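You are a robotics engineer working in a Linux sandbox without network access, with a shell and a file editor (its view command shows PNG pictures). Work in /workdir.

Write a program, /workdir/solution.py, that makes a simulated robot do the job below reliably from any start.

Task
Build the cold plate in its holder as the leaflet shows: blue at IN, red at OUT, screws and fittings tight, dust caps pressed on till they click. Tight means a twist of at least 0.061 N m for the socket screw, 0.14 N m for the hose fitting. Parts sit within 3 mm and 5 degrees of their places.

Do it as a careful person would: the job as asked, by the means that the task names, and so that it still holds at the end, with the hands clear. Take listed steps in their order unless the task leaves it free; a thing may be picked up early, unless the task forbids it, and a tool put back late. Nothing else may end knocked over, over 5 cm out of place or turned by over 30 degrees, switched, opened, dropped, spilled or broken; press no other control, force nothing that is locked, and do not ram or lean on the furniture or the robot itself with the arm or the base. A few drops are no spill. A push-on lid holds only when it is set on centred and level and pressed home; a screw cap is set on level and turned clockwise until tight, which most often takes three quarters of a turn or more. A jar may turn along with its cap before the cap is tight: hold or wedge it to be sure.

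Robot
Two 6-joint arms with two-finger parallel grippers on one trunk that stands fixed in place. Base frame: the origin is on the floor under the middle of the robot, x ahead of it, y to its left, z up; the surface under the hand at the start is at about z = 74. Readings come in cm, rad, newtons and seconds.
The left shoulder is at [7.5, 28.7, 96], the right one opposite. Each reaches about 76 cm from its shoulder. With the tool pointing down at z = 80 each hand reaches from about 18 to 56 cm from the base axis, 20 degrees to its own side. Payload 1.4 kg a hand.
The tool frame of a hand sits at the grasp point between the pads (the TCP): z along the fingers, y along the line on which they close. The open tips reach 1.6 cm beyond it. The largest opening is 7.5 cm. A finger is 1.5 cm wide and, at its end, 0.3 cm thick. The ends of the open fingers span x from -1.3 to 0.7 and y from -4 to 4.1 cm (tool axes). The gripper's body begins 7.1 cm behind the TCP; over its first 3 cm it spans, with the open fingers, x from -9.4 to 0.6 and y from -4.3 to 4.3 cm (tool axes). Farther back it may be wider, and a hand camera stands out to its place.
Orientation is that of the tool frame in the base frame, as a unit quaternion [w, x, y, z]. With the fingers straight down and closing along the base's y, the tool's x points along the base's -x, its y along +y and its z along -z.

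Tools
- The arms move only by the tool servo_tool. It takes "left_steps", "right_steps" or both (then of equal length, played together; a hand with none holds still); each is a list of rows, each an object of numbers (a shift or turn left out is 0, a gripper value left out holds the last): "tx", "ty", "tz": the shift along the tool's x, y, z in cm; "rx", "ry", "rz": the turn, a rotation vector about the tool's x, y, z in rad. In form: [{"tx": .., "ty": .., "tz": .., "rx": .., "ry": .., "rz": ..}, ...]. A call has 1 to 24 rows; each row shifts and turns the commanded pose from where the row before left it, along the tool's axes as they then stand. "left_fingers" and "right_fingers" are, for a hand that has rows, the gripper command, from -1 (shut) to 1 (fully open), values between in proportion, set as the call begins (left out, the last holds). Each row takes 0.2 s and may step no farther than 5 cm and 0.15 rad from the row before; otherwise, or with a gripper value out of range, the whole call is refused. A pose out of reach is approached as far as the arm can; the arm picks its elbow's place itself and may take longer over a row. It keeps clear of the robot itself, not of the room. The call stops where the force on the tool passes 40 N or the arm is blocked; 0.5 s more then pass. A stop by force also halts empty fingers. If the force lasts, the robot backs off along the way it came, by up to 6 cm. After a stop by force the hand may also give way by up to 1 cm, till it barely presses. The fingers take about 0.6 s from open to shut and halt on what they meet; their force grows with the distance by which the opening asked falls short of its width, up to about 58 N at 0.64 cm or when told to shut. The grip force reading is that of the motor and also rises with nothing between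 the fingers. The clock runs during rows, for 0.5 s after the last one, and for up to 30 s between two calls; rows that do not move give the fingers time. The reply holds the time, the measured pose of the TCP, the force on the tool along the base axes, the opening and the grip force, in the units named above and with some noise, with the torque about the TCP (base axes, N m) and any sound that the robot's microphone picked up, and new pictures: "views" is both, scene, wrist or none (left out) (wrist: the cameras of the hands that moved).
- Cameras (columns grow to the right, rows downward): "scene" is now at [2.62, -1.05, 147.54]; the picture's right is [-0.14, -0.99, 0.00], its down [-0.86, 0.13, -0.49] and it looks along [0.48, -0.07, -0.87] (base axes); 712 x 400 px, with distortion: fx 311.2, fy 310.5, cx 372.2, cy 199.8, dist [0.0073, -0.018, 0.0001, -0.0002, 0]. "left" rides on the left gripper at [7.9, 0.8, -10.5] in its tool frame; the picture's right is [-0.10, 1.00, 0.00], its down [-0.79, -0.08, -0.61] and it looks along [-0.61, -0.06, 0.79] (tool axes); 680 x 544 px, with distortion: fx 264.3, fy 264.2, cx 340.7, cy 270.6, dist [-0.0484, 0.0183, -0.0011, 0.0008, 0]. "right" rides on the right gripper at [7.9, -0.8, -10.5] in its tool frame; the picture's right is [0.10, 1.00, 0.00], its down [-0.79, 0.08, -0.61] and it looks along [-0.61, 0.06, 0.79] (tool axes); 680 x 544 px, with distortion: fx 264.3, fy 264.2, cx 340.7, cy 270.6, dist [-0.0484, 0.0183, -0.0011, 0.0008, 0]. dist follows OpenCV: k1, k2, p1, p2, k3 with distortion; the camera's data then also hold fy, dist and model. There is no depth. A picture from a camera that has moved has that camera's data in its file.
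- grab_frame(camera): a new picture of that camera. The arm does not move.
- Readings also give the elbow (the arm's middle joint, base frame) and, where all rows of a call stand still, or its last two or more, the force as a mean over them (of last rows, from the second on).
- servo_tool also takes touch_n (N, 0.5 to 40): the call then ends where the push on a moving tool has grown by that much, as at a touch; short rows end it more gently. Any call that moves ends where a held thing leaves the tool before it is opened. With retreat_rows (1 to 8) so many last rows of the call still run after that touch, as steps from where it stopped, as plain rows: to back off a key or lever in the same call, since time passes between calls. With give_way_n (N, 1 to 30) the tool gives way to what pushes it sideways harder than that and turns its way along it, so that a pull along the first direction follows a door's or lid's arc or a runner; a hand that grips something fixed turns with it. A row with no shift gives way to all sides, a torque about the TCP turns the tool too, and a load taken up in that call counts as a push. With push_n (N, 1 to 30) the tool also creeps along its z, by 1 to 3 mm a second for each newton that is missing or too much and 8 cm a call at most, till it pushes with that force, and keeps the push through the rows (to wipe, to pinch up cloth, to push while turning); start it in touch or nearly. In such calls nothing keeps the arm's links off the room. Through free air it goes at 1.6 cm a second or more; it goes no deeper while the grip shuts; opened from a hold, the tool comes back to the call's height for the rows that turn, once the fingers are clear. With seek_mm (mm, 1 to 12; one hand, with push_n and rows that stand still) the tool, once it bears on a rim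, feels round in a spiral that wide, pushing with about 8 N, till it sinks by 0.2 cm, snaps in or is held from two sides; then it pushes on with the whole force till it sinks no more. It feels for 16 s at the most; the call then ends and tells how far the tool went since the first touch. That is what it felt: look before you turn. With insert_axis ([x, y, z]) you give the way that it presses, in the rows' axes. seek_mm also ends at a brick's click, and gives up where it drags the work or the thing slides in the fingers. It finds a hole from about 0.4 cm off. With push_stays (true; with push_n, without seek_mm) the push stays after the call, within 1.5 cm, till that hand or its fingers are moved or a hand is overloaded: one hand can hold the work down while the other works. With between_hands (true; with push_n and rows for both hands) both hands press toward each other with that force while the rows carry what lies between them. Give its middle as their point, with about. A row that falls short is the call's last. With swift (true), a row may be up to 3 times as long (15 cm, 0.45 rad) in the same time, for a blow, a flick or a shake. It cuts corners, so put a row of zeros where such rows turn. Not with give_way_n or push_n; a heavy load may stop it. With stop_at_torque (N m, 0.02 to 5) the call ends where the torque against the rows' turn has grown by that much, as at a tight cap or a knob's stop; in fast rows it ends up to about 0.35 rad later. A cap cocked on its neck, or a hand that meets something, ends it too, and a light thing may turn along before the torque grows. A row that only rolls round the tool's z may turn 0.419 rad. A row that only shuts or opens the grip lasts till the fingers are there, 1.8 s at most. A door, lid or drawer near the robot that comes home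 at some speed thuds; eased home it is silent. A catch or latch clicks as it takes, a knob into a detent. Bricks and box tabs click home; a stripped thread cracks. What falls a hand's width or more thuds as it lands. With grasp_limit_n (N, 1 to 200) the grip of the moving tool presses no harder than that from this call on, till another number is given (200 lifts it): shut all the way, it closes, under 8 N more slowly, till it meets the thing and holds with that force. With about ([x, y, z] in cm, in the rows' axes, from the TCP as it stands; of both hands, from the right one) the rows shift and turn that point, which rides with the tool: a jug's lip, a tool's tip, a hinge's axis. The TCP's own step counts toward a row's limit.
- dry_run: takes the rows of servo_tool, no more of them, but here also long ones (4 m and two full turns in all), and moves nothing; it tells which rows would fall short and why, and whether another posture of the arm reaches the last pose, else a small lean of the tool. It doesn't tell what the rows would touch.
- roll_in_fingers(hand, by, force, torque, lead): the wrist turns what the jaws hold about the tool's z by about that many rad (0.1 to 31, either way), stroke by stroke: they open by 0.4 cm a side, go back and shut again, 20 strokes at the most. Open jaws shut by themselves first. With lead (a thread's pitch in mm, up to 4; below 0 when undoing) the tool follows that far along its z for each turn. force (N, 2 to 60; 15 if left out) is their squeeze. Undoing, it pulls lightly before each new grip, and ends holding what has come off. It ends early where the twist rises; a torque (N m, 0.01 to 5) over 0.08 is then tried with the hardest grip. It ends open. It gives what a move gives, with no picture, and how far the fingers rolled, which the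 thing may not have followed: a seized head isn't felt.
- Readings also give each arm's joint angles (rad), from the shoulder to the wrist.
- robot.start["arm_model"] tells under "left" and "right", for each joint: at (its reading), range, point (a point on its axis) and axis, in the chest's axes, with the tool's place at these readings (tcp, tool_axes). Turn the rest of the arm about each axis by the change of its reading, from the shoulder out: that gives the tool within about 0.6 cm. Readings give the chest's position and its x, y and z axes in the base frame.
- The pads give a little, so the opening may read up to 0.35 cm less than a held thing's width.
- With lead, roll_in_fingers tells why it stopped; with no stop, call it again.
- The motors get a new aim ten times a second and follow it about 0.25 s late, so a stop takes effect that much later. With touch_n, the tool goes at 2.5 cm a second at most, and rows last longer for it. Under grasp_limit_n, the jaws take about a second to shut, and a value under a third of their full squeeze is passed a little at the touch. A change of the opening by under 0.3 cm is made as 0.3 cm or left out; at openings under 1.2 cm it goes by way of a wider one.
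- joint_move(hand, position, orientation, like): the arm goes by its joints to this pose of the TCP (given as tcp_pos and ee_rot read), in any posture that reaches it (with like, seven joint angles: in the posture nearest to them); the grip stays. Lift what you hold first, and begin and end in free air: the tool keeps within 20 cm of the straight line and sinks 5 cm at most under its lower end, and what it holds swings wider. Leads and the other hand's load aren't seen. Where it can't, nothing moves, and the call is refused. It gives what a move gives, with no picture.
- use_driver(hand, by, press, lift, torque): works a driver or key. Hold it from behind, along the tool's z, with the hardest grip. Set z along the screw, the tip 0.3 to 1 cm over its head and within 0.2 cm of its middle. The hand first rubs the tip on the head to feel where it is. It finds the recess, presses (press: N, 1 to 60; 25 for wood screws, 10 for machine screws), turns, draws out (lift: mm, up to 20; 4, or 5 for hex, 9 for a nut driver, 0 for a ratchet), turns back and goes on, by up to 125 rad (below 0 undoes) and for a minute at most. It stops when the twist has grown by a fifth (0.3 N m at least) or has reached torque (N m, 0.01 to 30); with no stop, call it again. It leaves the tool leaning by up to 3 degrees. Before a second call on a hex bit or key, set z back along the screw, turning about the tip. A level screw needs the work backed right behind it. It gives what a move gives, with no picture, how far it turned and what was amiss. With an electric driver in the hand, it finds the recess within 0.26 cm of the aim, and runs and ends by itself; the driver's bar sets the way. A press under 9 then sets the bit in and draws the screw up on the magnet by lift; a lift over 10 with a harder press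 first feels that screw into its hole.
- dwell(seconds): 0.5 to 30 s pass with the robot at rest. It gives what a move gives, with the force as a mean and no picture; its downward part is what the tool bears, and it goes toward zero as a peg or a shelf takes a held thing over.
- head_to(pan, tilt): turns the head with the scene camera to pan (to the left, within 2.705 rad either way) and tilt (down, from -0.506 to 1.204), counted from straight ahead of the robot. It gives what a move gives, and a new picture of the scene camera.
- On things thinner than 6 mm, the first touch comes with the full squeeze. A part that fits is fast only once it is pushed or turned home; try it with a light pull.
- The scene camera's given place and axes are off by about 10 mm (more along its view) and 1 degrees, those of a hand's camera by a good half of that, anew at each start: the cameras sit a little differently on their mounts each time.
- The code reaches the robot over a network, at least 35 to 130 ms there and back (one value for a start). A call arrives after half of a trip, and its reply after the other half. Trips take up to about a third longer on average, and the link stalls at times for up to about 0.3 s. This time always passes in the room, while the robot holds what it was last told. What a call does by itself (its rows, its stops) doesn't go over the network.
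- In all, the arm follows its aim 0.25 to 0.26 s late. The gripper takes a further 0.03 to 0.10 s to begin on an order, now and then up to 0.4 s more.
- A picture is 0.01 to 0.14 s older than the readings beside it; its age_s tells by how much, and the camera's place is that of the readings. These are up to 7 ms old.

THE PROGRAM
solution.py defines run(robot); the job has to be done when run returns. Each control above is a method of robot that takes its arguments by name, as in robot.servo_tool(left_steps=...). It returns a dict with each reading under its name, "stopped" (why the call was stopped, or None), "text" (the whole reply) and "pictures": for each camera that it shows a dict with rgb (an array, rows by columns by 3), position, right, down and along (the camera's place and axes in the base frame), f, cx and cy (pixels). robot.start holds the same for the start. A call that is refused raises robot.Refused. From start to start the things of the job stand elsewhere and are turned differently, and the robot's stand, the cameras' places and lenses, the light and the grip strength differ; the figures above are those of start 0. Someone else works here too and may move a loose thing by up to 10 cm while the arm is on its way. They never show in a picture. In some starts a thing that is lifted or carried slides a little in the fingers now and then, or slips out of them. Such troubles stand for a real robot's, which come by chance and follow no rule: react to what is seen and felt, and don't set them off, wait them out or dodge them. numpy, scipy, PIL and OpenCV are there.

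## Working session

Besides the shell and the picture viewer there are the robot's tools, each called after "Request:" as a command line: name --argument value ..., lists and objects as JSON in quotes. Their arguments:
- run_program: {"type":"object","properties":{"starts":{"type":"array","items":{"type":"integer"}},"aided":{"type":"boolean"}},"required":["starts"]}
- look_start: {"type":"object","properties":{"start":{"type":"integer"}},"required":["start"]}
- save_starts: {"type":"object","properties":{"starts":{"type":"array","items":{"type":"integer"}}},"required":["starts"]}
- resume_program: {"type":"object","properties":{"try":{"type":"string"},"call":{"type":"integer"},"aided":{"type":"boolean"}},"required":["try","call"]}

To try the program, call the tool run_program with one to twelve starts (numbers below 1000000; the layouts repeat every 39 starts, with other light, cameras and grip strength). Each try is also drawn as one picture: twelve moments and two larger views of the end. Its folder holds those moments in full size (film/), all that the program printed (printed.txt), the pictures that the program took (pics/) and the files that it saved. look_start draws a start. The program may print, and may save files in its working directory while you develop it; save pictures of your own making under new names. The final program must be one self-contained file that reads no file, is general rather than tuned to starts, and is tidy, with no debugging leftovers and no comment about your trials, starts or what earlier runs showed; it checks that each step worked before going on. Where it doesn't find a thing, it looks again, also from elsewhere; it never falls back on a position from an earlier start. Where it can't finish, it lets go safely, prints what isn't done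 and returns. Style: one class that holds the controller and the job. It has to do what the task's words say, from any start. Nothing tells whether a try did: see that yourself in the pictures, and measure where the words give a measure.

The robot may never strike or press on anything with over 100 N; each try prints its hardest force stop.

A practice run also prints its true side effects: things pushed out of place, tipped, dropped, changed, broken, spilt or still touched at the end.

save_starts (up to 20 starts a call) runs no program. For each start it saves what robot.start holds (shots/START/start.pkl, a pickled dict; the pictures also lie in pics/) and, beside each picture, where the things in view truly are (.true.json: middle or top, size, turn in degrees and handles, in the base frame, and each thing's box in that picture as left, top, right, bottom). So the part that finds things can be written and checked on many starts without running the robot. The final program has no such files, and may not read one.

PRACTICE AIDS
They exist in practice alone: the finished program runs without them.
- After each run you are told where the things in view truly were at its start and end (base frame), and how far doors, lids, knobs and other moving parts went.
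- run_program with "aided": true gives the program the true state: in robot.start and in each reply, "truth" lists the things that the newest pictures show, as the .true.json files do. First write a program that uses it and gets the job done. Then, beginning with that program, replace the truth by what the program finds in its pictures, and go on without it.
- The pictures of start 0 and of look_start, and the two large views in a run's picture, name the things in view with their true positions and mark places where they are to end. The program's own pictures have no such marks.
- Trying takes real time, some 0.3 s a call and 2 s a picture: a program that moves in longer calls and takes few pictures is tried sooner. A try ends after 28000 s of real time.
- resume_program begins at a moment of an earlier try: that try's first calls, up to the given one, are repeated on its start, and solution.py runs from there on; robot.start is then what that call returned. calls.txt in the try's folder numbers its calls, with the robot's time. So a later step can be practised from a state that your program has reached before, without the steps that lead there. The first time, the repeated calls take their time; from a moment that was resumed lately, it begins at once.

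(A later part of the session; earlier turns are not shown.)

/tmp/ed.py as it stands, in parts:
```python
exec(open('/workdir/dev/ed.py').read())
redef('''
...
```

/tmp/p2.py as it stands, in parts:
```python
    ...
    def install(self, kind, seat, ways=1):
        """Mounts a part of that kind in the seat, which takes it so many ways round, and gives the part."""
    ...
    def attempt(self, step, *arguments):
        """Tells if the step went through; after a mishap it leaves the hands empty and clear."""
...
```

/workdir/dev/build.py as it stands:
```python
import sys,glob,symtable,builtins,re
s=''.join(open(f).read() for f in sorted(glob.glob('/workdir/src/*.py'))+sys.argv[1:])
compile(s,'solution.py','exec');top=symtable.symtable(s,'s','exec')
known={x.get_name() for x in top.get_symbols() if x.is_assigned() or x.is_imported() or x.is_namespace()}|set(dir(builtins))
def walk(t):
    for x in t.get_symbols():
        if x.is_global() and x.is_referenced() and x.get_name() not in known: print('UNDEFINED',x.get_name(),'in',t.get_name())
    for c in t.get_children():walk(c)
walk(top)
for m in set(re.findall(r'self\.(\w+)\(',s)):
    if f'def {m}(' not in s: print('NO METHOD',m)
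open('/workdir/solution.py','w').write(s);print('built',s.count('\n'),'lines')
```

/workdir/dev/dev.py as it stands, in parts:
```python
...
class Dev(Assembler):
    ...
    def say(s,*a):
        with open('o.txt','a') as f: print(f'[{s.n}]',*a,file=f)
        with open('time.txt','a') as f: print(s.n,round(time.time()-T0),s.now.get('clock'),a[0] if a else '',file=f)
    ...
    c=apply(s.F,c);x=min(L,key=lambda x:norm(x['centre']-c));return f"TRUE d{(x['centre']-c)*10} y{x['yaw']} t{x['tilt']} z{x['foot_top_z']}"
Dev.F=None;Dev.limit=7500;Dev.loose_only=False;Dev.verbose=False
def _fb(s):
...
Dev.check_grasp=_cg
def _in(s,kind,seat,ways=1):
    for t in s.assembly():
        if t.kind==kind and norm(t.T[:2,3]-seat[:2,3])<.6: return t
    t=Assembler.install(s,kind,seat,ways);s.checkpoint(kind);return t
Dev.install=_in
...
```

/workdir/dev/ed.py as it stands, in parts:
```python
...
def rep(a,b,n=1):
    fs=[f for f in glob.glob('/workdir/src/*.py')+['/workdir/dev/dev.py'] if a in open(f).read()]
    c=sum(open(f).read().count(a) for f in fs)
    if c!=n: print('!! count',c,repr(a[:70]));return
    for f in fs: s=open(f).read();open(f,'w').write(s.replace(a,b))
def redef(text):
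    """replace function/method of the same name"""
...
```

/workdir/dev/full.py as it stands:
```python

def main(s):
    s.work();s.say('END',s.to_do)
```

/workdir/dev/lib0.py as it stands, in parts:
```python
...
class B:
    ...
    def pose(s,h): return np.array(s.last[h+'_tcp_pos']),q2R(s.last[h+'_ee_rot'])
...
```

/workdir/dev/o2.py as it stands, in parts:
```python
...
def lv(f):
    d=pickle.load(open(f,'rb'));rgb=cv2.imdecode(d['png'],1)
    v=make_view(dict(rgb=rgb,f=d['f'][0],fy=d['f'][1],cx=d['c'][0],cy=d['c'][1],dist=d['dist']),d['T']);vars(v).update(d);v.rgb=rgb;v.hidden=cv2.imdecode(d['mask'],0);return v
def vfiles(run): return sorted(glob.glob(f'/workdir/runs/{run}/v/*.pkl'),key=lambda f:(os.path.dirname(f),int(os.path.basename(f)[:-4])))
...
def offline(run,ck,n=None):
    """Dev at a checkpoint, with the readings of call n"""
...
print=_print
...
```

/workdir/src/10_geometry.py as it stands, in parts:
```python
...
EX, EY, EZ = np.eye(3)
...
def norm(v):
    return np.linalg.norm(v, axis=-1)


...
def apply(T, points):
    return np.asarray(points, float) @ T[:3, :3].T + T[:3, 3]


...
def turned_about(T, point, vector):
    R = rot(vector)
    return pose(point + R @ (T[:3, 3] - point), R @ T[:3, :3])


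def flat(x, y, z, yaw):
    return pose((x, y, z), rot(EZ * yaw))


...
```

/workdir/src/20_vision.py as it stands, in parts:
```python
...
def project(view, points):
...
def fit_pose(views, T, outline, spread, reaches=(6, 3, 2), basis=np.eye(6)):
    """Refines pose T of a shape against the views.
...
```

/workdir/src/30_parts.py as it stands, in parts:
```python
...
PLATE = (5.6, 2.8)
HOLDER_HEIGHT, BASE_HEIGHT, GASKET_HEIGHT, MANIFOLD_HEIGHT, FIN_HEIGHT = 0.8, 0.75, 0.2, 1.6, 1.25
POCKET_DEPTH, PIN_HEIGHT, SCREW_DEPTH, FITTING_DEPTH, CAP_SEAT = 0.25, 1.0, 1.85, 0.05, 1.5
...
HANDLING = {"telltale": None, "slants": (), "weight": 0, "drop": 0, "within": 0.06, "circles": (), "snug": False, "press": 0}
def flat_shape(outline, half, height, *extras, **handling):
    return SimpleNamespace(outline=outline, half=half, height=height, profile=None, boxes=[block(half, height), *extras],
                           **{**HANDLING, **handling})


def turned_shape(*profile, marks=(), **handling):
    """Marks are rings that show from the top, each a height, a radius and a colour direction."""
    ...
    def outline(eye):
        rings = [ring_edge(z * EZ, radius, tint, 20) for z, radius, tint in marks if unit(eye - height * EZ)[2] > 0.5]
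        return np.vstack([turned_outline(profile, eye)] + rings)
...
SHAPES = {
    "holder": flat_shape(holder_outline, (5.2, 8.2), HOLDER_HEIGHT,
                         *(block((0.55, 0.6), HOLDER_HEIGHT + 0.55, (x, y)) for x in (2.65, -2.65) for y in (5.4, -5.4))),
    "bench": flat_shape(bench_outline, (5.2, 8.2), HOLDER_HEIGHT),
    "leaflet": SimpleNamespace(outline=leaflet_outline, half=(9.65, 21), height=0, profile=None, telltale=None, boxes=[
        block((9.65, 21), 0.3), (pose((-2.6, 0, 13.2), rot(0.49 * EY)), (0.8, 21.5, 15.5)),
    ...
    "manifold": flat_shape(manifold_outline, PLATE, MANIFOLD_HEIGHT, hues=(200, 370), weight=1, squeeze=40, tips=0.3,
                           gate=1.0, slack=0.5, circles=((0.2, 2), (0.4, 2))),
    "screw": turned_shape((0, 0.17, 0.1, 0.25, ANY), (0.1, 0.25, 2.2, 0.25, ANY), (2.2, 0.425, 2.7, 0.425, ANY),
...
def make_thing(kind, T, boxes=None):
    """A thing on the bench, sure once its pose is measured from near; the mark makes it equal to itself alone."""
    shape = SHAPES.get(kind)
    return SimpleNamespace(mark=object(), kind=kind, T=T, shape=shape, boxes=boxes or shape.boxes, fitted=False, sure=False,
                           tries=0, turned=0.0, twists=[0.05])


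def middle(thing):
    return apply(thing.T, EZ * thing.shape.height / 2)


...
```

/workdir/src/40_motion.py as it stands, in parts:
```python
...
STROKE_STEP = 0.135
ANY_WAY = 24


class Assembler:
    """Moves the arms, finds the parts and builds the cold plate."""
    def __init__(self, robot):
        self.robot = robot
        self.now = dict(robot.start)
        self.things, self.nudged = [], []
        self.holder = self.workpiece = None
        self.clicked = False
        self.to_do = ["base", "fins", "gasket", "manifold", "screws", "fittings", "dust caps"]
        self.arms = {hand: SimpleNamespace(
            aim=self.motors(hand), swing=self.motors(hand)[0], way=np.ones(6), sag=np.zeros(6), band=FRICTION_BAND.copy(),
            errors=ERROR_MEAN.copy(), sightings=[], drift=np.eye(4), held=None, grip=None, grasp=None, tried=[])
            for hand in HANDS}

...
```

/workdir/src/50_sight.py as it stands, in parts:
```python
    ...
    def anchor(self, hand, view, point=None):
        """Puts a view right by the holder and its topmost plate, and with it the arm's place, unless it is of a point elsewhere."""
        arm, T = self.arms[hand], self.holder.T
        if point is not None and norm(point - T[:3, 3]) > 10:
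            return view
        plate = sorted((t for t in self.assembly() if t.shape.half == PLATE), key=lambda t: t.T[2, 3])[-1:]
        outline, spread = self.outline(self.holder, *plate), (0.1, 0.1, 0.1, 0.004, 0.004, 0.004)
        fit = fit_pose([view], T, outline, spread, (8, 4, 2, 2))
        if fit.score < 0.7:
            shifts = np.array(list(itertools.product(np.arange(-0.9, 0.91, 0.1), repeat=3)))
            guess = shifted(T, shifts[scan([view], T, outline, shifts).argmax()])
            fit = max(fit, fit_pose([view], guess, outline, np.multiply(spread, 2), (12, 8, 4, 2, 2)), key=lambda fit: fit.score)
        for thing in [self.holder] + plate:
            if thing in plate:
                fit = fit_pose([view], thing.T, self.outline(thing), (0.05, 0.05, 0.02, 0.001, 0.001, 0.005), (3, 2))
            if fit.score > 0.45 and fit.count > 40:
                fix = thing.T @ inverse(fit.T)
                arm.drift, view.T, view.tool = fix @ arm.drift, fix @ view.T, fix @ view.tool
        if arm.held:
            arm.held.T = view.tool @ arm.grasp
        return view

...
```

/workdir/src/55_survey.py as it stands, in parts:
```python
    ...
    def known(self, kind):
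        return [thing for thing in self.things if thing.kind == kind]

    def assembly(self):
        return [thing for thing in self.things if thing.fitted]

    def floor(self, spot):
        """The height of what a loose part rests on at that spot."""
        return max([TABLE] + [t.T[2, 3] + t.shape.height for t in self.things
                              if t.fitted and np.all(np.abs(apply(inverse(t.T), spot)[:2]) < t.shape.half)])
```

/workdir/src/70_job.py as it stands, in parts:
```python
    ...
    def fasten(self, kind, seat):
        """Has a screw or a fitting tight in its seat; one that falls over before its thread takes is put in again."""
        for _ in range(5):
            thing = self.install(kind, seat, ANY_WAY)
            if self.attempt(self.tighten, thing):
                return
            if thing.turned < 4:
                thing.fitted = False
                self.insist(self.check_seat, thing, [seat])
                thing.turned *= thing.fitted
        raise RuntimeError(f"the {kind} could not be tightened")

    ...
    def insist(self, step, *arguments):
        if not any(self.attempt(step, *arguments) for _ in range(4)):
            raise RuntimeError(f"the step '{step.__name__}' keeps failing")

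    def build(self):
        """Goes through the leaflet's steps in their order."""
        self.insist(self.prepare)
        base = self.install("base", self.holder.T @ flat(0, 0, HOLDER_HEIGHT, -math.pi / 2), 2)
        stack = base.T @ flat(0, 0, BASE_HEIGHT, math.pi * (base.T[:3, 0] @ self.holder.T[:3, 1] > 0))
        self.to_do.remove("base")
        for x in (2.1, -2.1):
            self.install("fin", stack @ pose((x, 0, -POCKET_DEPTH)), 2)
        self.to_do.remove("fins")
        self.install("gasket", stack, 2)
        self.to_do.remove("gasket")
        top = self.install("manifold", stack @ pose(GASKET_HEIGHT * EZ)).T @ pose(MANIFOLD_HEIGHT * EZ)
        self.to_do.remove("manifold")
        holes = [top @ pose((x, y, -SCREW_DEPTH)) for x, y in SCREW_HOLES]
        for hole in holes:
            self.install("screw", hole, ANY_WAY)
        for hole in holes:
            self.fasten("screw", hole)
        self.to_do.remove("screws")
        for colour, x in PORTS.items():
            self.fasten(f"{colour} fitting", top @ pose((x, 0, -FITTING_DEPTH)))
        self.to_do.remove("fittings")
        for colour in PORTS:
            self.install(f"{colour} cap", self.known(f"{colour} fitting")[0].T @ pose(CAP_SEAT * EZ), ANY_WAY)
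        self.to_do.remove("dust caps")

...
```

```bash
cd /workdir && cp -r src /tmp/src_bak10 && cat > dev/ps.py <<'E'
# plate-presence scores: real manifold vs phantom manifold on gasket stage
exec(open('/workdir/dev/o2.py').read())
import re
for run in sys.argv[1:]:
    L=open(f'/workdir/runs/{run}/o.txt').read()
    ck={k:int(n) for n,k in re.findall(r'\[(\d+)\] CHECKPOINT (.*)',L)[::-1]}
    if 'manifold' not in ck: continue
    cks=sorted(int(n) for n in re.findall(r'\[(\d+)\] CHECKPOINT',L))
    real,fake=[],[]
    for f in vfiles(run):
        n=int(os.path.basename(f)[:-4])
        if n<ck['gasket']-25 or n>ck['manifold']+900: continue
        v=lv(f)
        if v.hand=='scene':continue
        c=max([x for x in cks if x<=n]+[ck['manifold']]) if n>ck['manifold'] else ck['manifold']
        s=offline(run,c,n);s.arms[v.hand].drift=np.eye(4)
        if norm(project(v,middle(s.holder))-v.c)>260 or norm(v.T[:3,3]-middle(s.holder))>32: continue
        s.anchor(v.hand,v);m=s.known('manifold')[0]
        fit=fit_pose([v],m.T,s.outline(m),(0.05,0.05,0.02,0.001,0.001,0.005),(3,2))
        if fit.count>40:(real if n>ck['manifold']-8 else fake if n<=ck['gasket'] else []).append(round(fit.score,2))
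    print(run,'real',len(real),np.percentile(real,[0,5,25,50]),'fake',fake)
E
timeout 550 python dev/ps.py 048_start84 048_start95 048_start119 048_start127 048_start82 048_start114 2>&1 | tail
```

```text
048_start84 real 93 [0.03 0.47 0.75 0.87] fake [0.14, 0.14, 0.06, 0.1, 0.3]
048_start95 real 102 [0.25 0.37 0.75 0.84] fake [0.16, 0.09, 0.02, 0.14, 0.23]
048_start119 real 81 [0.52 0.73 0.84 0.88] fake [0.14, 0.1, 0.09, 0.12, 0.24]
048_start127 real 106 [0.12 0.28 0.55 0.84] fake [0.54, 0.16, 0.09, 0.14, 0.12, 0.12, 0.11, 0.12]
048_start82 real 97 [0.13 0.5  0.78 0.84] fake [0.17, 0.18, 0.17, 0.09, 0.16, 0.14, 0.12, 0.09]
048_start114 real 86 [0.08 0.3  0.75 0.86] fake [0.21, 0.08, 0.07, 0.24, 0.14, 0.15, 0.12, 0.09]
```

```bash
cd /workdir && cat dev/ed.py && python - <<'E'
exec(open('/workdir/dev/ed.py').read())
rep('''        plate = sorted((t for t in self.assembly() if t.shape.half == PLATE), key=lambda t: t.T[2, 3])[-1:]
''','''        plate = self.plates()[-1:]
''')
rep('''            if fit.score > 0.45 and fit.count > 40:
                fix =''','''            if fit.count > 40:
                thing.unseen = 0 if fit.score > 0.45 else thing.unseen + 1
            if fit.count > 40 and not thing.unseen:
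                fix =''')
rep('''    def floor(self, spot):''','''    def plates(self):
        """The plates that are mounted, from the bottom up."""
        return sorted((thing for thing in self.assembly() if thing.shape.half == PLATE), key=lambda thing: thing.T[2, 3])

    def doubtful_plate(self):
        """The topmost plate if the cameras keep missing it and no screw holds it yet."""
        free = all(thing.turned < 2 * math.pi for thing in self.things)
        return next((plate for plate in self.plates()[-1:] if free and plate.unseen > 3), None)

    def floor(self, spot):''')
rep('''tries=0, turned=0.0''','''tries=0, unseen=0, turned=0.0''')
rep('''            self.clicked = False
            if self.peck''','''            if self.doubtful_plate():
                raise RuntimeError("the stack is not as it was left")
            self.clicked = False
            if self.peck''')
redef('''    def install(self, kind, seat):
        """Mounts a part of that kind in the seat, any way round that it fits, and gives the part.

        Where the reach is short, a plate may be set down canted on one of its long edges.
        """
        for thing in self.known(kind):
            if thing.fitted and norm(thing.T[:2, 3] - seat[:2, 3]) < 1:
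                return thing
        shape, self.workpiece = SHAPES[kind], None
        seats = [seat @ flat(0, 0, 0, 2 * math.pi * k / shape.ways) for k in range(shape.ways)]
        canted = [turned_about(T, apply(T, side * PLATE[1] * EY), -0.08 * side * T[:3, 0])
                  for T in seats for side in (1, -1) if shape.half == PLATE]
        for _ in range(20):
            self.mend()
            self.attempt(self.advance, kind, seats + canted)
            if self.workpiece in self.known(kind):
                self.attempt(self.check_seat, self.workpiece, seats)
                if self.workpiece.fitted:
                    return self.workpiece
        raise RuntimeError(f"the {kind} could not be mounted")

    def mend(self):
        """Looks well at a plate that is in doubt. If it has left its seat, it is mounted again, and later what stood in it."""
        plate = self.doubtful_plate()
        if plate:
            seat, plate.fitted, plate.unseen = plate.T, False, 0
            for _ in range(2):
                self.insist(self.check_seat, plate, [seat])
            if not plate.fitted:
                for thing in [plate] + self.known("screw"):
                    thing.fitted, thing.sure, thing.turned = False, False, 0.0
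                plate = self.install(plate.kind, seat)
            plate.T = seat
''')
rep('''self.install(kind, seat, ANY_WAY)''','''self.install(kind, seat)''')
rep('''flat(0, 0, HOLDER_HEIGHT, -math.pi / 2), 2)''','''flat(0, 0, HOLDER_HEIGHT, -math.pi / 2))''')
rep('''pose((x, 0, -POCKET_DEPTH)), 2)''','''pose((x, 0, -POCKET_DEPTH)))''')
rep('''self.install("gasket", stack, 2)''','''self.install("gasket", stack)''')
rep('''self.install("screw", hole, ANY_WAY)''','''self.install("screw", hole)''')
rep('''pose(CAP_SEAT * EZ), ANY_WAY)''','''pose(CAP_SEAT * EZ))''')
rep('''ANY_WAY = 24
''','')
rep('''                           **{**HANDLING, **handling})


def turned_shape''','''                           **{**HANDLING, "ways": 2, **handling})


def turned_shape''')
rep('''                           **{**HANDLING, **handling})


# Handling''','''                           **{**HANDLING, "ways": 24, **handling})


# Handling''')
rep('''gate=1.0, slack=0.5, circles''','''ways=1, gate=1.0, slack=0.5, circles''')
E
sed -i 's/def _in(s,kind,seat,ways=1):/def _in(s,kind,seat):/; s/Assembler.install(s,kind,seat,ways)/Assembler.install(s,kind,seat)/; s/Dev.limit=7500/Dev.limit=9300/; s/{'"'"'mark'"'"':object(),'"'"'tries'"'"':0,/{'"'"'mark'"'"':object(),'"'"'tries'"'"':0,'"'"'unseen'"'"':0,/' dev/dev.py
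cat >> dev/dev.py <<'E'
def _an(s,h,v,*a):
    r=Assembler.anchor(s,h,v,*a);u=[t.unseen for t in [s.holder]+s.plates()[-1:]]
    if max(u)>1: s.say('UNSEEN',h,u)
    return r
Dev.anchor=_an
E
grep -n "ways" dev/pl.py | head; python dev/build.py dev/dev.py dev/full.py; grep -n "ANY_WAY" src/* dev/pl.py dev/why.py
```

```text
import glob
def rep(a,b,n=1):
    fs=[f for f in glob.glob('/workdir/src/*.py')+['/workdir/dev/dev.py'] if a in open(f).read()]
    c=sum(open(f).read().count(a) for f in fs)
    if c!=n: print('!! count',c,repr(a[:70]));return
    for f in fs: s=open(f).read();open(f,'w').write(s.replace(a,b))
def redef(text):
    """replace function/method of the same name"""
    import re
    text=text.strip('\n')+'\n';m=re.search(r'^( *)def (\w+)\(',text,re.M);ind,name=m.groups()
    for f in sorted(glob.glob('/workdir/src/*.py')):
        L=open(f).read().split('\n')
        for i,l in enumerate(L):
            if l.startswith(f'{ind}def {name}('):
                j=i+1
                while j<len(L) and (not L[j].strip() or L[j].startswith(ind+' ')): j+=1
                while not L[j-1].strip(): j-=1
                if L[i-1].strip().startswith('@'): i-=1
                open(f,'w').write('\n'.join(L[:i]+text.split('\n')[:-1]+L[j:]));return
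    print('!! no def',name)
UNDEFINED CUR in misfit
UNDEFINED CUR in print
built 2199 lines
```

```bash
cd /workdir && cat > dev/ps.py <<'E'
# false-trigger check of the plate watch
exec(open('/workdir/dev/o2.py').read())
import re
for run in sys.argv[1:]:
    L=open(f'/workdir/runs/{run}/o.txt').read()
    C=[(int(n),k) for n,k in re.findall(r'\[(\d+)\] CHECKPOINT (.*)',L)];ck={k:n for n,k in C[::-1]}
    gn=set(int(n) for n in re.findall(r'\[(\d+)\] grasp',L));out=[];u=0;last=None
    for f in vfiles(run):
        n=int(os.path.basename(f)[:-4])
        if n<ck['base'] or n>ck.get('tight',9999): continue
        v=lv(f)
        if v.hand=='scene':continue
        c=max(x for x,k in C if x<=n)
        s=offline(run,c,n);s.arms[v.hand].drift=np.eye(4)
        held=[(k,T) for k,T in v.things if T[2,3]>75 and norm(T[:2,3]-s.holder.T[:2,3])<9 and not any(norm(T[:3,3]-t.T[:3,3])<.3 for t in s.assembly())]
        if not held: continue
        s.things=[t for t in s.things if t.fitted or not t.shape]+[make_thing(k,T) for k,T in held]
        p=s.plates()[-1];p.unseen=u if last==p.kind else 0;last=p.kind
        s.anchor(v.hand,v);u=p.unseen
        if u>1: out.append((n,p.kind[0],v.hand[0],u))
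    print(run,out)
E
(timeout 500 python dev/ps.py 048_start84 048_start95 048_start119 048_start127 048_start82 > /tmp/p1 2>&1 & timeout 500 python dev/ps.py 048_start114 048_start93 048_start145 048_start154 048_start97 >/tmp/p2 2>&1; wait); cut -c1-400 /tmp/p1 /tmp/p2
```

```text
048_start84 []
048_start95 []
048_start119 []
048_start127 []
048_start82 []
048_start114 [(747, 'g', 'l', 2)]
048_start93 []
048_start145 [(324, 'g', 'r', 2)]
048_start154 []
048_start97 []
```

```bash
cd /workdir && python dev/build.py dev/dev.py dev/full.py && rm -rf dev/src_052 && cp -r src dev/src_052 && rm -rf runs/03[0-9]_* runs/04[0-4]_* runs/046_*
```

```text
UNDEFINED CUR in misfit
UNDEFINED CUR in print
built 2199 lines
```

Request:
run_program --starts '[203,211,213,215,216,217,218,219,220,222,224,225]' --aided true

```text
start 203: the program ran to its end; ended at 2910 s after 1530 calls; force stops 0; side effects: none; picture: runs/052_start203/film.png
truly, at the start (base frame, cm): copper base plate middle [50.7, 30.4, 74.9], turned -98.0 degrees; skived fin insert middle [40.9, 43.5, 74.6], turned -27.0 degrees; skived fin insert middle [47.0, 16.9, 74.6], turned 69.0 degrees; fibre gasket middle [41.5, 26.0, 75.8], turned -90.0 degrees; manifold block middle [52.4, 47.2, 74.8], turned -88.0 degrees; socket screw middle [48.3, -8.0, 75.7], turned 18.0 degrees; socket screw middle [40.3, 12.6, 74.3], turned -170.0 degrees; socket screw middle [40.5, -11.5, 75.7], turned -90.0 degrees; socket screw middle [45.2, -22.8, 74.3], turned -157.0 degrees; hose fitting middle [41.4, 5.9, 75.1], turned -20.0 degrees; dust cap middle [61.5, 4.9, 74.7], turned -122.0 degrees; hose fitting middle [55.7, -13.1, 75.1], turned 156.0 degrees; dust cap middle [54.0, -7.3,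 74.7], turned 116.0 degrees; hex driver middle [50.1, -24.1, 80.9], turned -90.0 degrees
truly, at the end (base frame, cm): copper base plate middle [53.5, 8.0, 75.7], turned 90.0 degrees; fibre gasket middle [53.5, 8.0, 75.7], turned -90.0 degrees; manifold block middle [53.5, 8.0, 76.6], turned -90.0 degrees; socket screw middle [51.5, 12.8, 76.5], turned -54.0 degrees; socket screw middle [55.5, 12.8, 76.5], turned -41.0 degrees; socket screw middle [51.5, 3.2, 76.5], turned -106.0 degrees; hose fitting middle [53.5, 10.4, 78.5], turned 122.0 degrees; dust cap middle [53.5, 10.4, 79.5], turned 108.0 degrees; hose fitting middle [53.5, 5.6, 78.5], turned -125.0 degrees; dust cap middle [53.5, 5.6, 79.5], turned 118.0 degrees; hex driver middle [50.1, -24.1, 80.9], turned -90.0 degrees

start 211: the program ran to its end; ended at 2562 s after 1283 calls; force stops 0; side effects: none; picture: runs/052_start211/film.png
truly, at the start (base frame, cm): copper base plate middle [54.1, 26.1, 74.9], turned -93.0 degrees; skived fin insert middle [43.6, 4.8, 74.6], turned 10.0 degrees; skived fin insert middle [35.3, 5.1, 74.6], turned -48.0 degrees; fibre gasket middle [41.5, 26.0, 75.8], turned -90.0 degrees; manifold block middle [51.4, 42.6, 74.8], turned -11.0 degrees; socket screw middle [45.1, -1.8, 74.3], turned 159.0 degrees; socket screw middle [35.1, -8.9, 74.3], turned 156.0 degrees; socket screw middle [42.8, -11.0, 74.3], turned 174.0 degrees; socket screw middle [35.6, -24.0, 74.3], turned 165.0 degrees; hose fitting middle [37.7, -0.3, 75.1], turned -166.0 degrees; dust cap middle [61.9, -3.8, 74.7], turned 178.0 degrees; hose fitting middle [61.4, -8.1, 75.1], turned -16.0 degrees; dust cap middle [60.5, -20.5, 74.7], turned -48.0 degrees; hex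 driver middle [50.1, -24.1, 80.9], turned -90.0 degrees
truly, at the end (base frame, cm): copper base plate middle [53.5, 8.0, 75.7], turned -90.0 degrees; fibre gasket middle [53.5, 8.0, 75.7], turned -90.0 degrees; manifold block middle [53.5, 8.0, 76.6], turned -90.0 degrees; socket screw middle [51.5, 3.2, 76.5], turned -69.0 degrees; socket screw middle [55.5, 3.2, 76.5], turned 167.0 degrees; socket screw middle [55.5, 12.8, 76.5], turned -27.0 degrees; socket screw middle [51.5, 12.8, 76.5], turned -97.0 degrees; hose fitting middle [53.5, 10.4, 78.5], turned 99.0 degrees; dust cap middle [53.5, 10.4, 79.5], turned -179.0 degrees; hose fitting middle [53.5, 5.6, 78.5], turned 180.0 degrees; dust cap middle [53.5, 5.6, 79.5], turned -149.0 degrees; hex driver middle [50.1, -24.1, 80.9], turned -90.0 degrees

start 213: the program ran to its end; ended at 2459 s after 945 calls; force stops 0; side effects: none; picture: runs/052_start213/film.png
truly, at the start (base frame, cm): copper base plate middle [37.2, 19.4, 74.9], turned -124.0 degrees; skived fin insert middle [20.9, 1.1, 74.6], turned -35.0 degrees; skived fin insert middle [27.3, 5.3, 74.6], turned -53.0 degrees; fibre gasket middle [26.5, 16.0, 75.8], turned -90.0 degrees; manifold block middle [37.1, 36.9, 74.8], turned 121.0 degrees; socket screw middle [29.3, -1.5, 74.3], turned 103.0 degrees; socket screw middle [22.1, -18.4, 74.3], turned -166.0 degrees; socket screw middle [20.8, -25.3, 74.3], turned 143.0 degrees; socket screw middle [41.3, -37.0, 74.3], turned -128.0 degrees; hose fitting middle [40.1, -14.7, 75.1], turned -125.0 degrees; dust cap middle [44.1, -20.2, 74.7], turned -72.0 degrees; hose fitting middle [38.6, -21.7, 75.1], turned 60.0 degrees; dust cap middle [48.1, -11.6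, 74.7], turned -176.0 degrees; hex driver middle [35.1, -34.1, 80.9], turned -90.0 degrees; fansink leaflet middle [60.6, -25.0, 87.3], turned 90.0 degrees
truly, at the end (base frame, cm): copper base plate middle [38.5, -2.0, 75.7], turned 90.0 degrees; manifold block middle [38.5, -2.1, 76.6], turned -90.0 degrees; hose fitting middle [40.1, -14.7, 75.1], turned -125.0 degrees; dust cap middle [44.1, -20.2, 74.7], turned -72.0 degrees; hose fitting middle [38.6, -21.7, 75.1], turned 60.0 degrees; dust cap middle [48.1, -11.6, 74.7], turned -176.0 degrees; hex driver middle [35.1, -34.1, 80.9], turned -90.0 degrees

start 215: the program ran to its end; ended at 3072 s after 1564 calls; force stops 0; side effects: none; picture: runs/052_start215/film.png
truly, at the start (base frame, cm): copper base plate middle [47.3, 27.0, 74.9], turned -1.0 degrees; skived fin insert middle [47.0, 56.7, 74.6], turned 61.0 degrees; skived fin insert middle [46.1, -13.2, 74.6], turned 65.0 degrees; fibre gasket middle [31.5, 31.0, 75.8], turned -90.0 degrees; manifold block middle [47.7, 43.7, 74.8], turned 126.0 degrees; socket screw middle [32.8, 12.1, 74.3], turned 137.0 degrees; socket screw middle [24.8, -10.9, 74.3], turned 147.0 degrees; socket screw middle [33.2, -6.2, 74.3], turned -136.0 degrees; socket screw middle [24.0, -2.1, 74.3], turned -109.0 degrees; hose fitting middle [40.9, -0.8, 75.4], turned 13.0 degrees; dust cap middle [46.7, 0.8, 74.7], turned -35.0 degrees; hose fitting middle [32.3, -14.8, 75.1], turned 10.0 degrees; dust cap middle [47.5, -3.2, 74.7], turned -27.0 degrees; hex driver middle [40.1, -19.1, 80.9], turned -90.0 degrees; fansink leaflet middle [65.6, -10.0, 87.3], turned 90.0 degrees; cold plate leaflet middle [71.6, 35.0, 87.3], turned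 -94.0 degrees
truly, at the end (base frame, cm): copper base plate middle [43.5, 13.0, 75.7], turned -90.0 degrees; manifold block middle [43.5, 13.0, 76.6], turned -90.0 degrees; socket screw middle [45.5, 8.2, 76.5], turned 116.0 degrees; socket screw middle [41.5, 8.2, 76.5], turned 81.0 degrees; hose fitting middle [43.5, 15.4, 78.5], turned 108.0 degrees; dust cap middle [43.5, 15.4, 79.5], turned 103.0 degrees; hose fitting middle [43.5, 10.6, 78.5], turned -120.0 degrees; dust cap middle [43.5, 10.6, 79.5], turned 90.0 degrees; hex driver middle [40.1, -19.1, 80.9], turned -90.0 degrees

start 216: the program ran to its end; ended at 576 s after 266 calls; force stops 0; side effects: cp fins0 is still touched; picture: runs/052_start216/film.png
truly, at the start (base frame, cm): copper base plate middle [52.0, 27.3, 74.9], turned -80.0 degrees; skived fin insert middle [32.6, 9.0, 74.6], turned 131.0 degrees; skived fin insert middle [43.1, 35.6, 74.6], turned -13.0 degrees; fibre gasket middle [36.5, 26.0, 75.8], turned -90.0 degrees; manifold block middle [39.7, 46.5, 74.8], turned -49.0 degrees; socket screw middle [37.4, 5.0, 74.3], turned -108.0 degrees; socket screw middle [35.5, -5.5, 75.7], turned -10.0 degrees; socket screw middle [35.7, 0.3, 74.3], turned -112.0 degrees; socket screw middle [37.0, -17.7, 74.3], turned -39.0 degrees; hose fitting middle [52.0, -6.2, 75.1], turned 63.0 degrees; dust cap middle [57.4, 0.5, 74.7], turned -15.0 degrees; hose fitting middle [52.8, -17.5, 75.1], turned 84.0 degrees; dust cap middle [57.1, -12.6, 74.7], turned -126.0 degrees; hex driver middle [45.1, -24.1, 80.9], turned -90.0 degrees; fansink leaflet middle [70.6, -15.0, 87.3], turned 90.0 degrees
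truly, at the end (base frame, cm): copper base plate middle [48.5, 8.0, 75.7], turned -90.0 degrees; skived fin insert middle [21.5, 42.7, 100.6], turned -139.0 degrees; skived fin insert middle [43.1, 35.6, 74.6], turned -13.0 degrees; fibre gasket middle [36.5, 26.0, 75.8], turned -90.0 degrees; manifold block middle [39.7, 46.5, 74.8], turned -49.0 degrees; socket screw middle [37.4, 5.0, 74.3], turned -108.0 degrees; socket screw middle [35.5, -5.5, 75.7], turned -10.0 degrees; socket screw middle [35.7, 0.3, 74.3], turned -112.0 degrees; socket screw middle [37.0, -17.7, 74.3], turned -39.0 degrees; hose fitting middle [57.8, -6.1, 75.1], turned -173.0 degrees; dust cap middle [49.4, -5.6, 74.7], turned 91.0 degrees; hose fitting middle [52.8, -17.5, 75.1], turned 84.0 degrees; dust cap middle [57.1, -12.6, 74.7], turned -126.0 degrees; hex driver middle [45.1, -24.1, 80.9], turned -90.0 degrees; fansink leaflet middle [70.6, -15.0, 87.3], turned 90.0 degrees

start 217: the program ran to its end; ended at 5306 s after 2426 calls; force stops 0; side effects: none; picture: runs/052_start217/film.png
truly, at the start (base frame, cm): copper base plate middle [54.2, 23.5, 74.9], turned -83.0 degrees; skived fin insert middle [67.0, -10.6, 74.6], turned 45.0 degrees; skived fin insert middle [46.2, 2.4, 74.6], turned 125.0 degrees; fibre gasket middle [46.5, 21.0, 75.8], turned -90.0 degrees; manifold block middle [53.9, 41.4, 74.8], turned -50.0 degrees; socket screw middle [41.1, -2.5, 74.3], turned 178.0 degrees; socket screw middle [38.3, 3.2, 74.3], turned -120.0 degrees; socket screw middle [45.7, -28.1, 74.3], turned -80.0 degrees; socket screw middle [42.7, -23.0, 74.3], turned -119.0 degrees; hose fitting middle [49.1, -12.3, 75.1], turned 152.0 degrees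; dust cap middle [59.2, -11.7, 74.7], turned -34.0 degrees; hose fitting middle [50.7, -17.1, 75.1], turned 180.0 degrees; dust cap middle [61.2, -20.8, 74.7], turned 163.0 degrees; hex driver middle [55.1, -29.1, 80.9], turned -90.0 degrees
truly, at the end (base frame, cm): copper base plate middle [51.1, 7.5, 75.6], turned -121.0 degrees; manifold block middle [50.9, 7.6, 76.5], turned -121.0 degrees; hose fitting middle [60.8, 5.5, 75.8], turned 12.0 degrees; dust cap middle [59.2, -11.7, 74.7], turned -34.0 degrees; hose fitting middle [50.7, -17.1, 75.1], turned 180.0 degrees; dust cap middle [61.2, -20.8, 74.7], turned 163.0 degrees; hex driver middle [55.1, -29.1, 80.9], turned -90.0 degrees; fansink leaflet middle [80.6, -20.0, 87.3], turned 90.0 degrees

start 218: the program ran to its end; ended at 2727 s after 1446 calls; force stops 0; side effects: none; picture: runs/052_start218/film.png
truly, at the start (base frame, cm): copper base plate middle [48.1, 27.2, 74.9], turned -56.0 degrees; skived fin insert middle [32.6, 40.0, 74.6], turned -29.0 degrees; skived fin insert middle [51.4, -11.5, 74.6], turned -134.0 degrees; fibre gasket middle [36.5, 26.0, 75.8], turned -90.0 degrees; manifold block middle [44.3, 48.9, 74.8], turned 106.0 degrees; socket screw middle [34.4, 1.8, 74.3], turned 151.0 degrees; socket screw middle [32.6, -5.9, 74.3], turned -155.0 degrees; socket screw middle [40.6, -27.6, 74.3], turned -139.0 degrees; socket screw middle [51.1, -21.7, 74.3], turned 171.0 degrees; hose fitting middle [45.1, -3.3, 75.0], turned 101.0 degrees; dust cap middle [56.9, -4.1, 74.7], turned 176.0 degrees; hose fitting middle [34.5, -20.7, 75.0], turned -49.0 degrees; dust cap middle [50.9, -16.9, 74.7], turned 42.0 degrees; hex driver middle [45.1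, -24.1, 80.9], turned -90.0 degrees; cold plate leaflet middle [71.3, 30.4, 87.3], turned -88.0 degrees
truly, at the end (base frame, cm): copper base plate middle [48.5, 8.0, 75.7], turned -90.0 degrees; fibre gasket middle [48.5, 8.0, 75.7], turned -90.0 degrees; manifold block middle [48.5, 8.0, 76.6], turned -90.0 degrees; socket screw middle [46.5, 12.8, 76.5], turned 158.0 degrees; socket screw middle [50.5, 12.8, 76.5], turned -163.0 degrees; socket screw middle [46.5, 3.2, 76.5], turned -176.0 degrees; hose fitting middle [48.6, 10.4, 78.5], turned 122.0 degrees; dust cap middle [48.6, 10.4, 79.5], turned -100.0 degrees; hose fitting middle [48.5, 5.6, 78.5], turned 60.0 degrees; dust cap middle [48.5, 5.6, 79.5], turned 88.0 degrees; hex driver middle [44.8, -23.9, 80.9], turned -90.0 degrees

start 219: the program ran to its end; ended at 2274 s after 1201 calls; force stops 0; side effects: none; picture: runs/052_start219/film.png
truly, at the start (base frame, cm): copper base plate middle [55.2, 14.4, 74.9], turned 131.0 degrees; skived fin insert middle [37.6, 26.0, 74.6], turned -26.0 degrees; skived fin insert middle [60.1, -13.4, 74.6], turned 36.0 degrees; fibre gasket middle [41.5, 16.0, 75.8], turned -90.0 degrees; manifold block middle [50.5, 33.2, 74.8], turned 22.0 degrees; socket screw middle [44.5, -2.9, 74.3], turned -137.0 degrees; socket screw middle [37.0, -4.2, 74.3], turned -143.0 degrees; socket screw middle [40.5, -21.5, 75.7], turned -90.0 degrees; socket screw middle [35.5, -25.5, 74.3], turned -51.0 degrees; hose fitting middle [43.3, -11.9, 75.1], turned -65.0 degrees; dust cap middle [56.9, -20.0, 74.7], turned 149.0 degrees; hose fitting middle [48.5, -22.4, 76.3], turned -90.0 degrees; dust cap middle [56.5, -28.9, 74.7], turned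 -6.0 degrees; hex driver middle [50.1, -34.1, 80.9], turned -90.0 degrees
truly, at the end (base frame, cm): copper base plate middle [53.5, -2.0, 75.7], turned 90.0 degrees; fibre gasket middle [53.5, -2.0, 75.7], turned -90.0 degrees; manifold block middle [53.5, -2.0, 76.6], turned -90.0 degrees; socket screw middle [51.5, -6.8, 76.5], turned 119.0 degrees; socket screw middle [51.5, 2.8, 76.5], turned 171.0 degrees; hose fitting middle [53.5, 0.4, 78.5], turned -148.0 degrees; dust cap middle [53.5, 0.4, 79.5], turned 167.0 degrees; hose fitting middle [53.5, -4.4, 78.5], turned -114.0 degrees; dust cap middle [53.5, -4.4, 79.5], turned 163.0 degrees; hex driver middle [50.1, -34.1, 80.9], turned -90.0 degrees

start 220: the program ran to its end; ended at 2674 s after 1448 calls; force stops 0; side effects: none; picture: runs/052_start220/film.png
truly, at the start (base frame, cm): copper base plate middle [57.7, 15.3, 74.9], turned -137.0 degrees; skived fin insert middle [44.5, 31.1, 74.6], turned 90.0 degrees; skived fin insert middle [39.3, 2.2, 74.6], turned 87.0 degrees; fibre gasket middle [41.5, 16.0, 75.8], turned -90.0 degrees; manifold block middle [59.3, 29.1, 74.8], turned -96.0 degrees; socket screw middle [35.1, -23.0, 74.3], turned -123.0 degrees; socket screw middle [45.6, -11.6, 74.3], turned 143.0 degrees; socket screw middle [38.6, -31.2, 74.3], turned 54.0 degrees; socket screw middle [46.9, -34.0, 74.3], turned 117.0 degrees; hose fitting middle [51.9, -17.6, 75.1], turned 62.0 degrees; dust cap middle [62.0, -18.5, 74.7], turned -58.0 degrees; hose fitting middle [56.0, -29.7, 75.1], turned 43.0 degrees; dust cap middle [60.7, -12.9, 75.0], turned -103.0 degrees; hex driver middle [50.1, -34.1, 80.9], turned -90.0 degrees
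truly, at the end (base frame, cm): copper base plate middle [53.5, -2.0, 75.7], turned 90.0 degrees; fibre gasket middle [53.5, -2.0, 75.7], turned -90.0 degrees; manifold block middle [53.5, -2.0, 76.6], turned -90.0 degrees; socket screw middle [55.5, 2.8, 76.5], turned 136.0 degrees; socket screw middle [51.5, 2.8, 76.5], turned 162.0 degrees; socket screw middle [51.5, -6.8, 76.5], turned -72.0 degrees; socket screw middle [55.5, -6.8, 76.5], turned -83.0 degrees; hose fitting middle [53.5, 0.4, 78.5], turned -179.0 degrees; dust cap middle [53.5, 0.4, 79.5], turned 179.0 degrees; hose fitting middle [53.5, -4.4, 78.5], turned -75.0 degrees; dust cap middle [53.5, -4.4, 79.5], turned -44.0 degrees; hex driver middle [50.1, -34.1, 80.9], turned -90.0 degrees

start 222: the program ran to its end; ended at 2657 s after 1369 calls; force stops 0; side effects: none; picture: runs/052_start222/film.png
truly, at the start (base frame, cm): copper base plate middle [57.0, 30.6, 74.9], turned -87.0 degrees; skived fin insert middle [38.1, 43.0, 74.6], turned -132.0 degrees; skived fin insert middle [55.6, 3.8, 74.6], turned 131.0 degrees; fibre gasket middle [36.5, 31.0, 75.8], turned -90.0 degrees; manifold block middle [49.4, 48.8, 74.8], turned -103.0 degrees; socket screw middle [38.5, -2.8, 74.3], turned -155.0 degrees; socket screw middle [35.5, -3.5, 75.7], turned -90.0 degrees; socket screw middle [44.8, -13.5, 74.3], turned 71.0 degrees; socket screw middle [33.5, -16.2, 74.3], turned 163.0 degrees; hose fitting middle [50.6, -2.3, 75.1], turned 37.0 degrees; dust cap middle [57.3, 12.5, 74.7], turned 45.0 degrees; hose fitting middle [49.3, -13.0, 75.1], turned 4.0 degrees; dust cap middle [48.5, -7.4, 74.7], turned 121.0 degrees; hex driver middle [45.1, -19.1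, 80.9], turned -90.0 degrees
truly, at the end (base frame, cm): copper base plate middle [48.5, 13.0, 75.7], turned -90.0 degrees; fibre gasket middle [48.5, 13.0, 75.7], turned 90.0 degrees; manifold block middle [48.5, 13.0, 76.6], turned -90.0 degrees; socket screw middle [46.5, 17.8, 76.5], turned -141.0 degrees; socket screw middle [46.5, 8.2, 76.5], turned 67.0 degrees; socket screw middle [50.5, 17.8, 76.5], turned -140.0 degrees; hose fitting middle [48.5, 15.4, 78.5], turned -151.0 degrees; dust cap middle [48.5, 15.4, 79.5], turned 78.0 degrees; hose fitting middle [48.5, 10.6, 78.5], turned 147.0 degrees; dust cap middle [48.5, 10.6, 79.5], turned 148.0 degrees; hex driver middle [45.1, -19.1, 80.9], turned -90.0 degrees

start 224: the program ran to its end; ended at 2453 s after 1303 calls; force stops 0; side effects: none; picture: runs/052_start224/film.png
truly, at the start (base frame, cm): copper base plate middle [40.3, 16.2, 74.9], turned 87.0 degrees; skived fin insert middle [49.6, 16.9, 74.6], turned -6.0 degrees; skived fin insert middle [31.0, 3.9, 74.6], turned 131.0 degrees; fibre gasket middle [31.5, 16.0, 75.8], turned -90.0 degrees; manifold block middle [43.9, 30.4, 74.8], turned -122.0 degrees; socket screw middle [29.7, -2.5, 74.3], turned 66.0 degrees; socket screw middle [29.1, -12.8, 74.6], turned 133.0 degrees; socket screw middle [30.5, -21.5, 75.7], turned -90.0 degrees; socket screw middle [44.8, -31.0, 74.3], turned -135.0 degrees; hose fitting middle [44.8, -7.9, 75.9], turned -48.0 degrees; dust cap middle [47.6, -24.2, 74.7], turned 47.0 degrees; hose fitting middle [48.8, -12.4, 75.1], turned -176.0 degrees; dust cap middle [45.2, -18.0, 74.7], turned -82.0 degrees; hex driver middle [40.1, -34.1, 80.9], turned -90.0 degrees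; fansink leaflet middle [65.6, -25.0, 87.3], turned 90.0 degrees
truly, at the end (base frame, cm): copper base plate middle [43.5, -2.0, 75.7], turned 90.0 degrees; fibre gasket middle [43.5, -2.0, 75.7], turned -90.0 degrees; manifold block middle [43.5, -2.0, 76.6], turned -90.0 degrees; socket screw middle [41.5, -6.8, 76.5], turned 171.0 degrees; socket screw middle [45.5, 2.8, 76.5], turned 161.0 degrees; socket screw middle [45.5, -6.8, 76.5], turned -58.0 degrees; socket screw middle [41.5, 2.8, 76.5], turned -170.0 degrees; hose fitting middle [43.5, 0.4, 78.5], turned -152.0 degrees; dust cap middle [43.5, 0.4, 79.5], turned 120.0 degrees; hose fitting middle [43.5, -4.4, 78.5], turned -76.0 degrees; dust cap middle [43.5, -4.4, 79.5], turned -178.0 degrees; hex driver middle [40.1, -34.1, 80.9], turned -90.0 degrees

start 225: the program ran to its end; ended at 868 s after 481 calls; force stops 0; side effects: none; picture: runs/052_start225/film.png
truly, at the start (base frame, cm): copper base plate middle [50.6, 25.6, 74.9], turned 117.0 degrees; skived fin insert middle [41.7, -2.8, 74.6], turned 3.0 degrees; skived fin insert middle [31.2, -13.0, 74.6], turned 44.0 degrees; fibre gasket middle [36.5, 26.0, 75.8], turned -90.0 degrees; manifold block middle [51.3, 43.5, 74.8], turned -112.0 degrees; socket screw middle [40.2, -9.3, 74.3], turned 169.0 degrees; socket screw middle [35.5, -8.5, 75.7], turned -90.0 degrees; socket screw middle [48.2, -3.9, 74.3], turned -149.0 degrees; socket screw middle [30.5, -22.1, 74.3], turned -147.0 degrees; hose fitting middle [35.2, 4.7, 75.1], turned -41.0 degrees; dust cap middle [56.5, 0.7, 74.7], turned 52.0 degrees; hose fitting middle [50.6, -11.4, 75.1], turned 68.0 degrees; dust cap middle [49.6,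 -20.4, 74.7], turned -79.0 degrees; hex driver middle [45.1, -24.1, 80.9], turned -90.0 degrees
truly, at the end (base frame, cm): copper base plate middle [48.5, 8.0, 75.7], turned 90.0 degrees; skived fin insert middle [48.5, 6.0, 75.9], turned -90.0 degrees; skived fin insert middle [48.5, 10.1, 75.9], turned 90.0 degrees; fibre gasket middle [48.4, 8.1, 75.7], turned -90.0 degrees; manifold block middle [51.3, 43.5, 74.8], turned -112.0 degrees; socket screw middle [40.2, -9.3, 74.3], turned 169.0 degrees; socket screw middle [35.5, -8.5, 75.7], turned -90.0 degrees; socket screw middle [48.2, -3.9, 74.3], turned -149.0 degrees; socket screw middle [30.5, -22.1, 74.3], turned -147.0 degrees; hose fitting middle [35.2, 4.7, 75.1], turned -41.0 degrees; dust cap middle [56.4, -3.0, 74.7], turned 152.0 degrees; hose fitting middle [50.6, -11.4, 75.1], turned 68.0 degrees; dust cap middle [49.6, -20.4, 74.7], turned -79.0 degrees; hex driver middle [45.1, -24.1, 80.9], turned -90.0 degrees; fansink leaflet middle [70.6, -15.0, 87.3], turned 90.0 degrees
```

```bash
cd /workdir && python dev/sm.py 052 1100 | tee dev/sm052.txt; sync
```

```text
203/8 1530c 5552s: sv116 C> B f [251 fin does not go into its seat] f f G M X421 [421 manifold has slipped out of fingers] M S S S> S S T19 T23 T23 T23 F> F X971 [971 blue fitting has slipped out of fingers] F>-t977? sv989 F> F T23 F T21 C snap C> C [1352 red cap does not go into its seat] C [1470 red cap does not go into its seat] C snap DONE
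211/16 1283c 4849s: sv110 B f f G M S S S>-t426? sv439 S-t442??????? sv464['screw']? sv474 S>-t490? sv503 S S>-t554 S> S T18 X701 X711 X716 T23 T21 T23 F T23 F> F T21 C> C snap C> C snap DONE
213/18 945c 3159s:?? sv122 BNONE [122 base is not to be reached]? sv128['base']??? sv156['base'] sv180 B f> f f G M S> S X454 [454 screw has slipped out of fingers] S-s505 SNONE SNONE S> [509 right arm has no free way to [ 42.1 -36.7 ]-s515 SNONE S> X544 [544 screw has slipped out of fingers]-s553 SNONE SNONE S> SNONE S? sv670 S S> S SNONE [798 screw is not to be reached] S>-t821 S>-t842 SNONE [849 screw is not to be reached] SNONE [855 screw is not to be reached] SNONE [859 screw is not to be reached] SNONE [865 screw is not to be reached] SNONE [871 screw is not to be reached] SNONE [877 screw is not to be reached] SNONE [883 screw is not to be reached] SNONE [889 screw is not to be reached] SNONE [896 screw is not to be reached] SNONE [900 screw is not to be reached] SNONE [906 screw is not to be reached] SNONE [912 screw is not to be reached] SNONE [918 screw is not to be reached] SNONE [924 screw is not to be reached] SNONE [930 screw is not to be reached] SNONE [936 screw is not to be reached] SNONE [942 screw is not to be reached] [944 because screw could not be mounted. Not do] FAIL
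215/20 1564c 4770s: sv123 B f f [274 fin does not go into its seat] f [378 fin does not go into its seat] f G M S>-t547 S [602 right hand is held off its aim] S S>-t659 S S> S S>-t830 S> S T23 T23 T23 T23 F T23 F> F T23 C snap C snap DONE
216/21 266c 929s:??? sv129['blue fitting'] C> B f [257 fin does not go into its seat] [260 right arm has no free way to [ 22. -45. 10] [261 right arm has no free way to [ 22. -45. 10] [262 right arm has no free way to [ 22. -45. 10] [262 because hands cannot be freed. Not done: f] [263 right arm has no free way to [ 22. -45. 10] [264 right arm has no free way to [ 22. -45. 10] [265 right arm has no free way to [ 22. -45. 10] [266 right arm has no free way to [ 22. -45. 10] FAIL
217/22 2426c 9300s:? sv114 B f f X225 [296 fin does not go into its seat] f G M S S S>-t526 S [592 screw does not go into its seat] S S> S T16 T19 X914 T16 T17 X1082 X1091 F [1141 left hand is held off its aim] F [1244 blue fitting does not line up with its sea] thud thud F-s1298??? sv1314['blue fitting']?? sv1326['blue fitting']? sv1348['blue fitting']? sv1368['blue fitting'] sv1383['blue fitting']?? sv1396['blue fitting'] [1396 blue fitting is not to be found]? sv1418['blue fitting']? sv1438['blue fitting']? sv1458['blue fitting']?? sv1470['blue fitting'] [1470 blue fitting is not to be found]? sv1492['blue fitting']? sv1512['blue fitting'] sv1527['blue fitting']?? sv1540['blue fitting'] [1540 blue fitting is not to be found]? sv1562['blue fitting']? sv1582['blue fitting'] sv1597['blue fitting']?? sv1610['blue fitting'] [1610 blue fitting is not to be found]? sv1632['blue fitting']? sv1652['blue fitting'] sv1667['blue fitting']?? sv1680['blue fitting'] [1680 blue fitting is not to be found]? sv1703['blue fitting']? sv1723['blue fitting'] sv1738['blue fitting']??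 sv1751['blue fitting'] [1751 blue fitt
218/23 1446c 4864s:? sv118 B f f-s314 f G M S S S> S S> S T23 [721 left hand is held off its aim] T23 T23 T23 T23 F> F-s1074 F T23 F> F T23 C> C snap C> [1368 right arm has no free way to [ 31.5 -27.3 ] C> C snap DONE
219/24 1201c 4483s:? sv114 B f f G M S S S S T19 T21 T23 T17 X778 X784 X789 [791 screw does not come tight] T17 F T19 F-t951 F T19 C> C STOP1096 snap C> C STOP1179 snap DONE
220/25 1448c 4895s:?? sv119 B f-t162? sv177 f f G [349 gasket does not go into its seat] G M S> S S S S T19 T20 T23 T17 X982 [989 fingers have missed screw] T17 X1014 F> F T18 F> F X1216 [1216 red fitting has slipped out of fingers] F X1235 [1235 red fitting has slipped out of fingers] F T21 C> C snap C snap DONE
222/27 1369c 5194s:???? sv124['fin'] C> B f sv260 f G M S S S S T23 T23 T23 T23 F> F T23 F> F T23 C snap C [1160 red cap does not go into its seat] C> C [1300 red cap does not go into its seat] C snap DONE
224/29 1303c 4898s: sv108 F> B f [253 fin does not go into its seat] f f G M S S S> S S> S T23 T23 T23 T23 F T23 F T23 C> C snap C> C snap DONE
225/30 481c 1289s: sv116 C> B f [262 fin does not go into its seat] f f G [442 right arm has no free way to [ 22. -45. 10] [443 right arm has no free way to [ 22. -45. 10] [444 right arm has no free way to [ 22. -45. 10] [445 right arm has no free way to [ 22. -45. 10] [446 right arm has no free way to [ 22. -45. 10] [447 right arm has no free way to [ 22. -45. 10] [448 right arm has no free way to [ 22. -45. 10] [449 right arm has no free way to [ 22. -45. 10] [450 right arm has no free way to [ 22. -45. 10] [451 right arm has no free way to [ 22. -45. 10] [452 right arm has no free way to [ 22. -45. 10] [453 right arm has no free way to [ 22. -45. 10] [454 right arm has no free way to [ 22. -45.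 10] [455 right arm has no free way to [ 22. -45. 10] [456 right arm has no free way to [ 22. -45. 10] [457 right arm has no free way to [ 22. -45. 10] [458 right arm has no free way to [ 22. -45. 10] [459 right arm has no free way to [ 22. -45. 10] [460 right arm has no free way to [ 22. -45. 10] [461 right arm has no free way to [ 22. -45. 10] [462 right arm has no free way to [ 22. -45. 10] [463 right arm 
```

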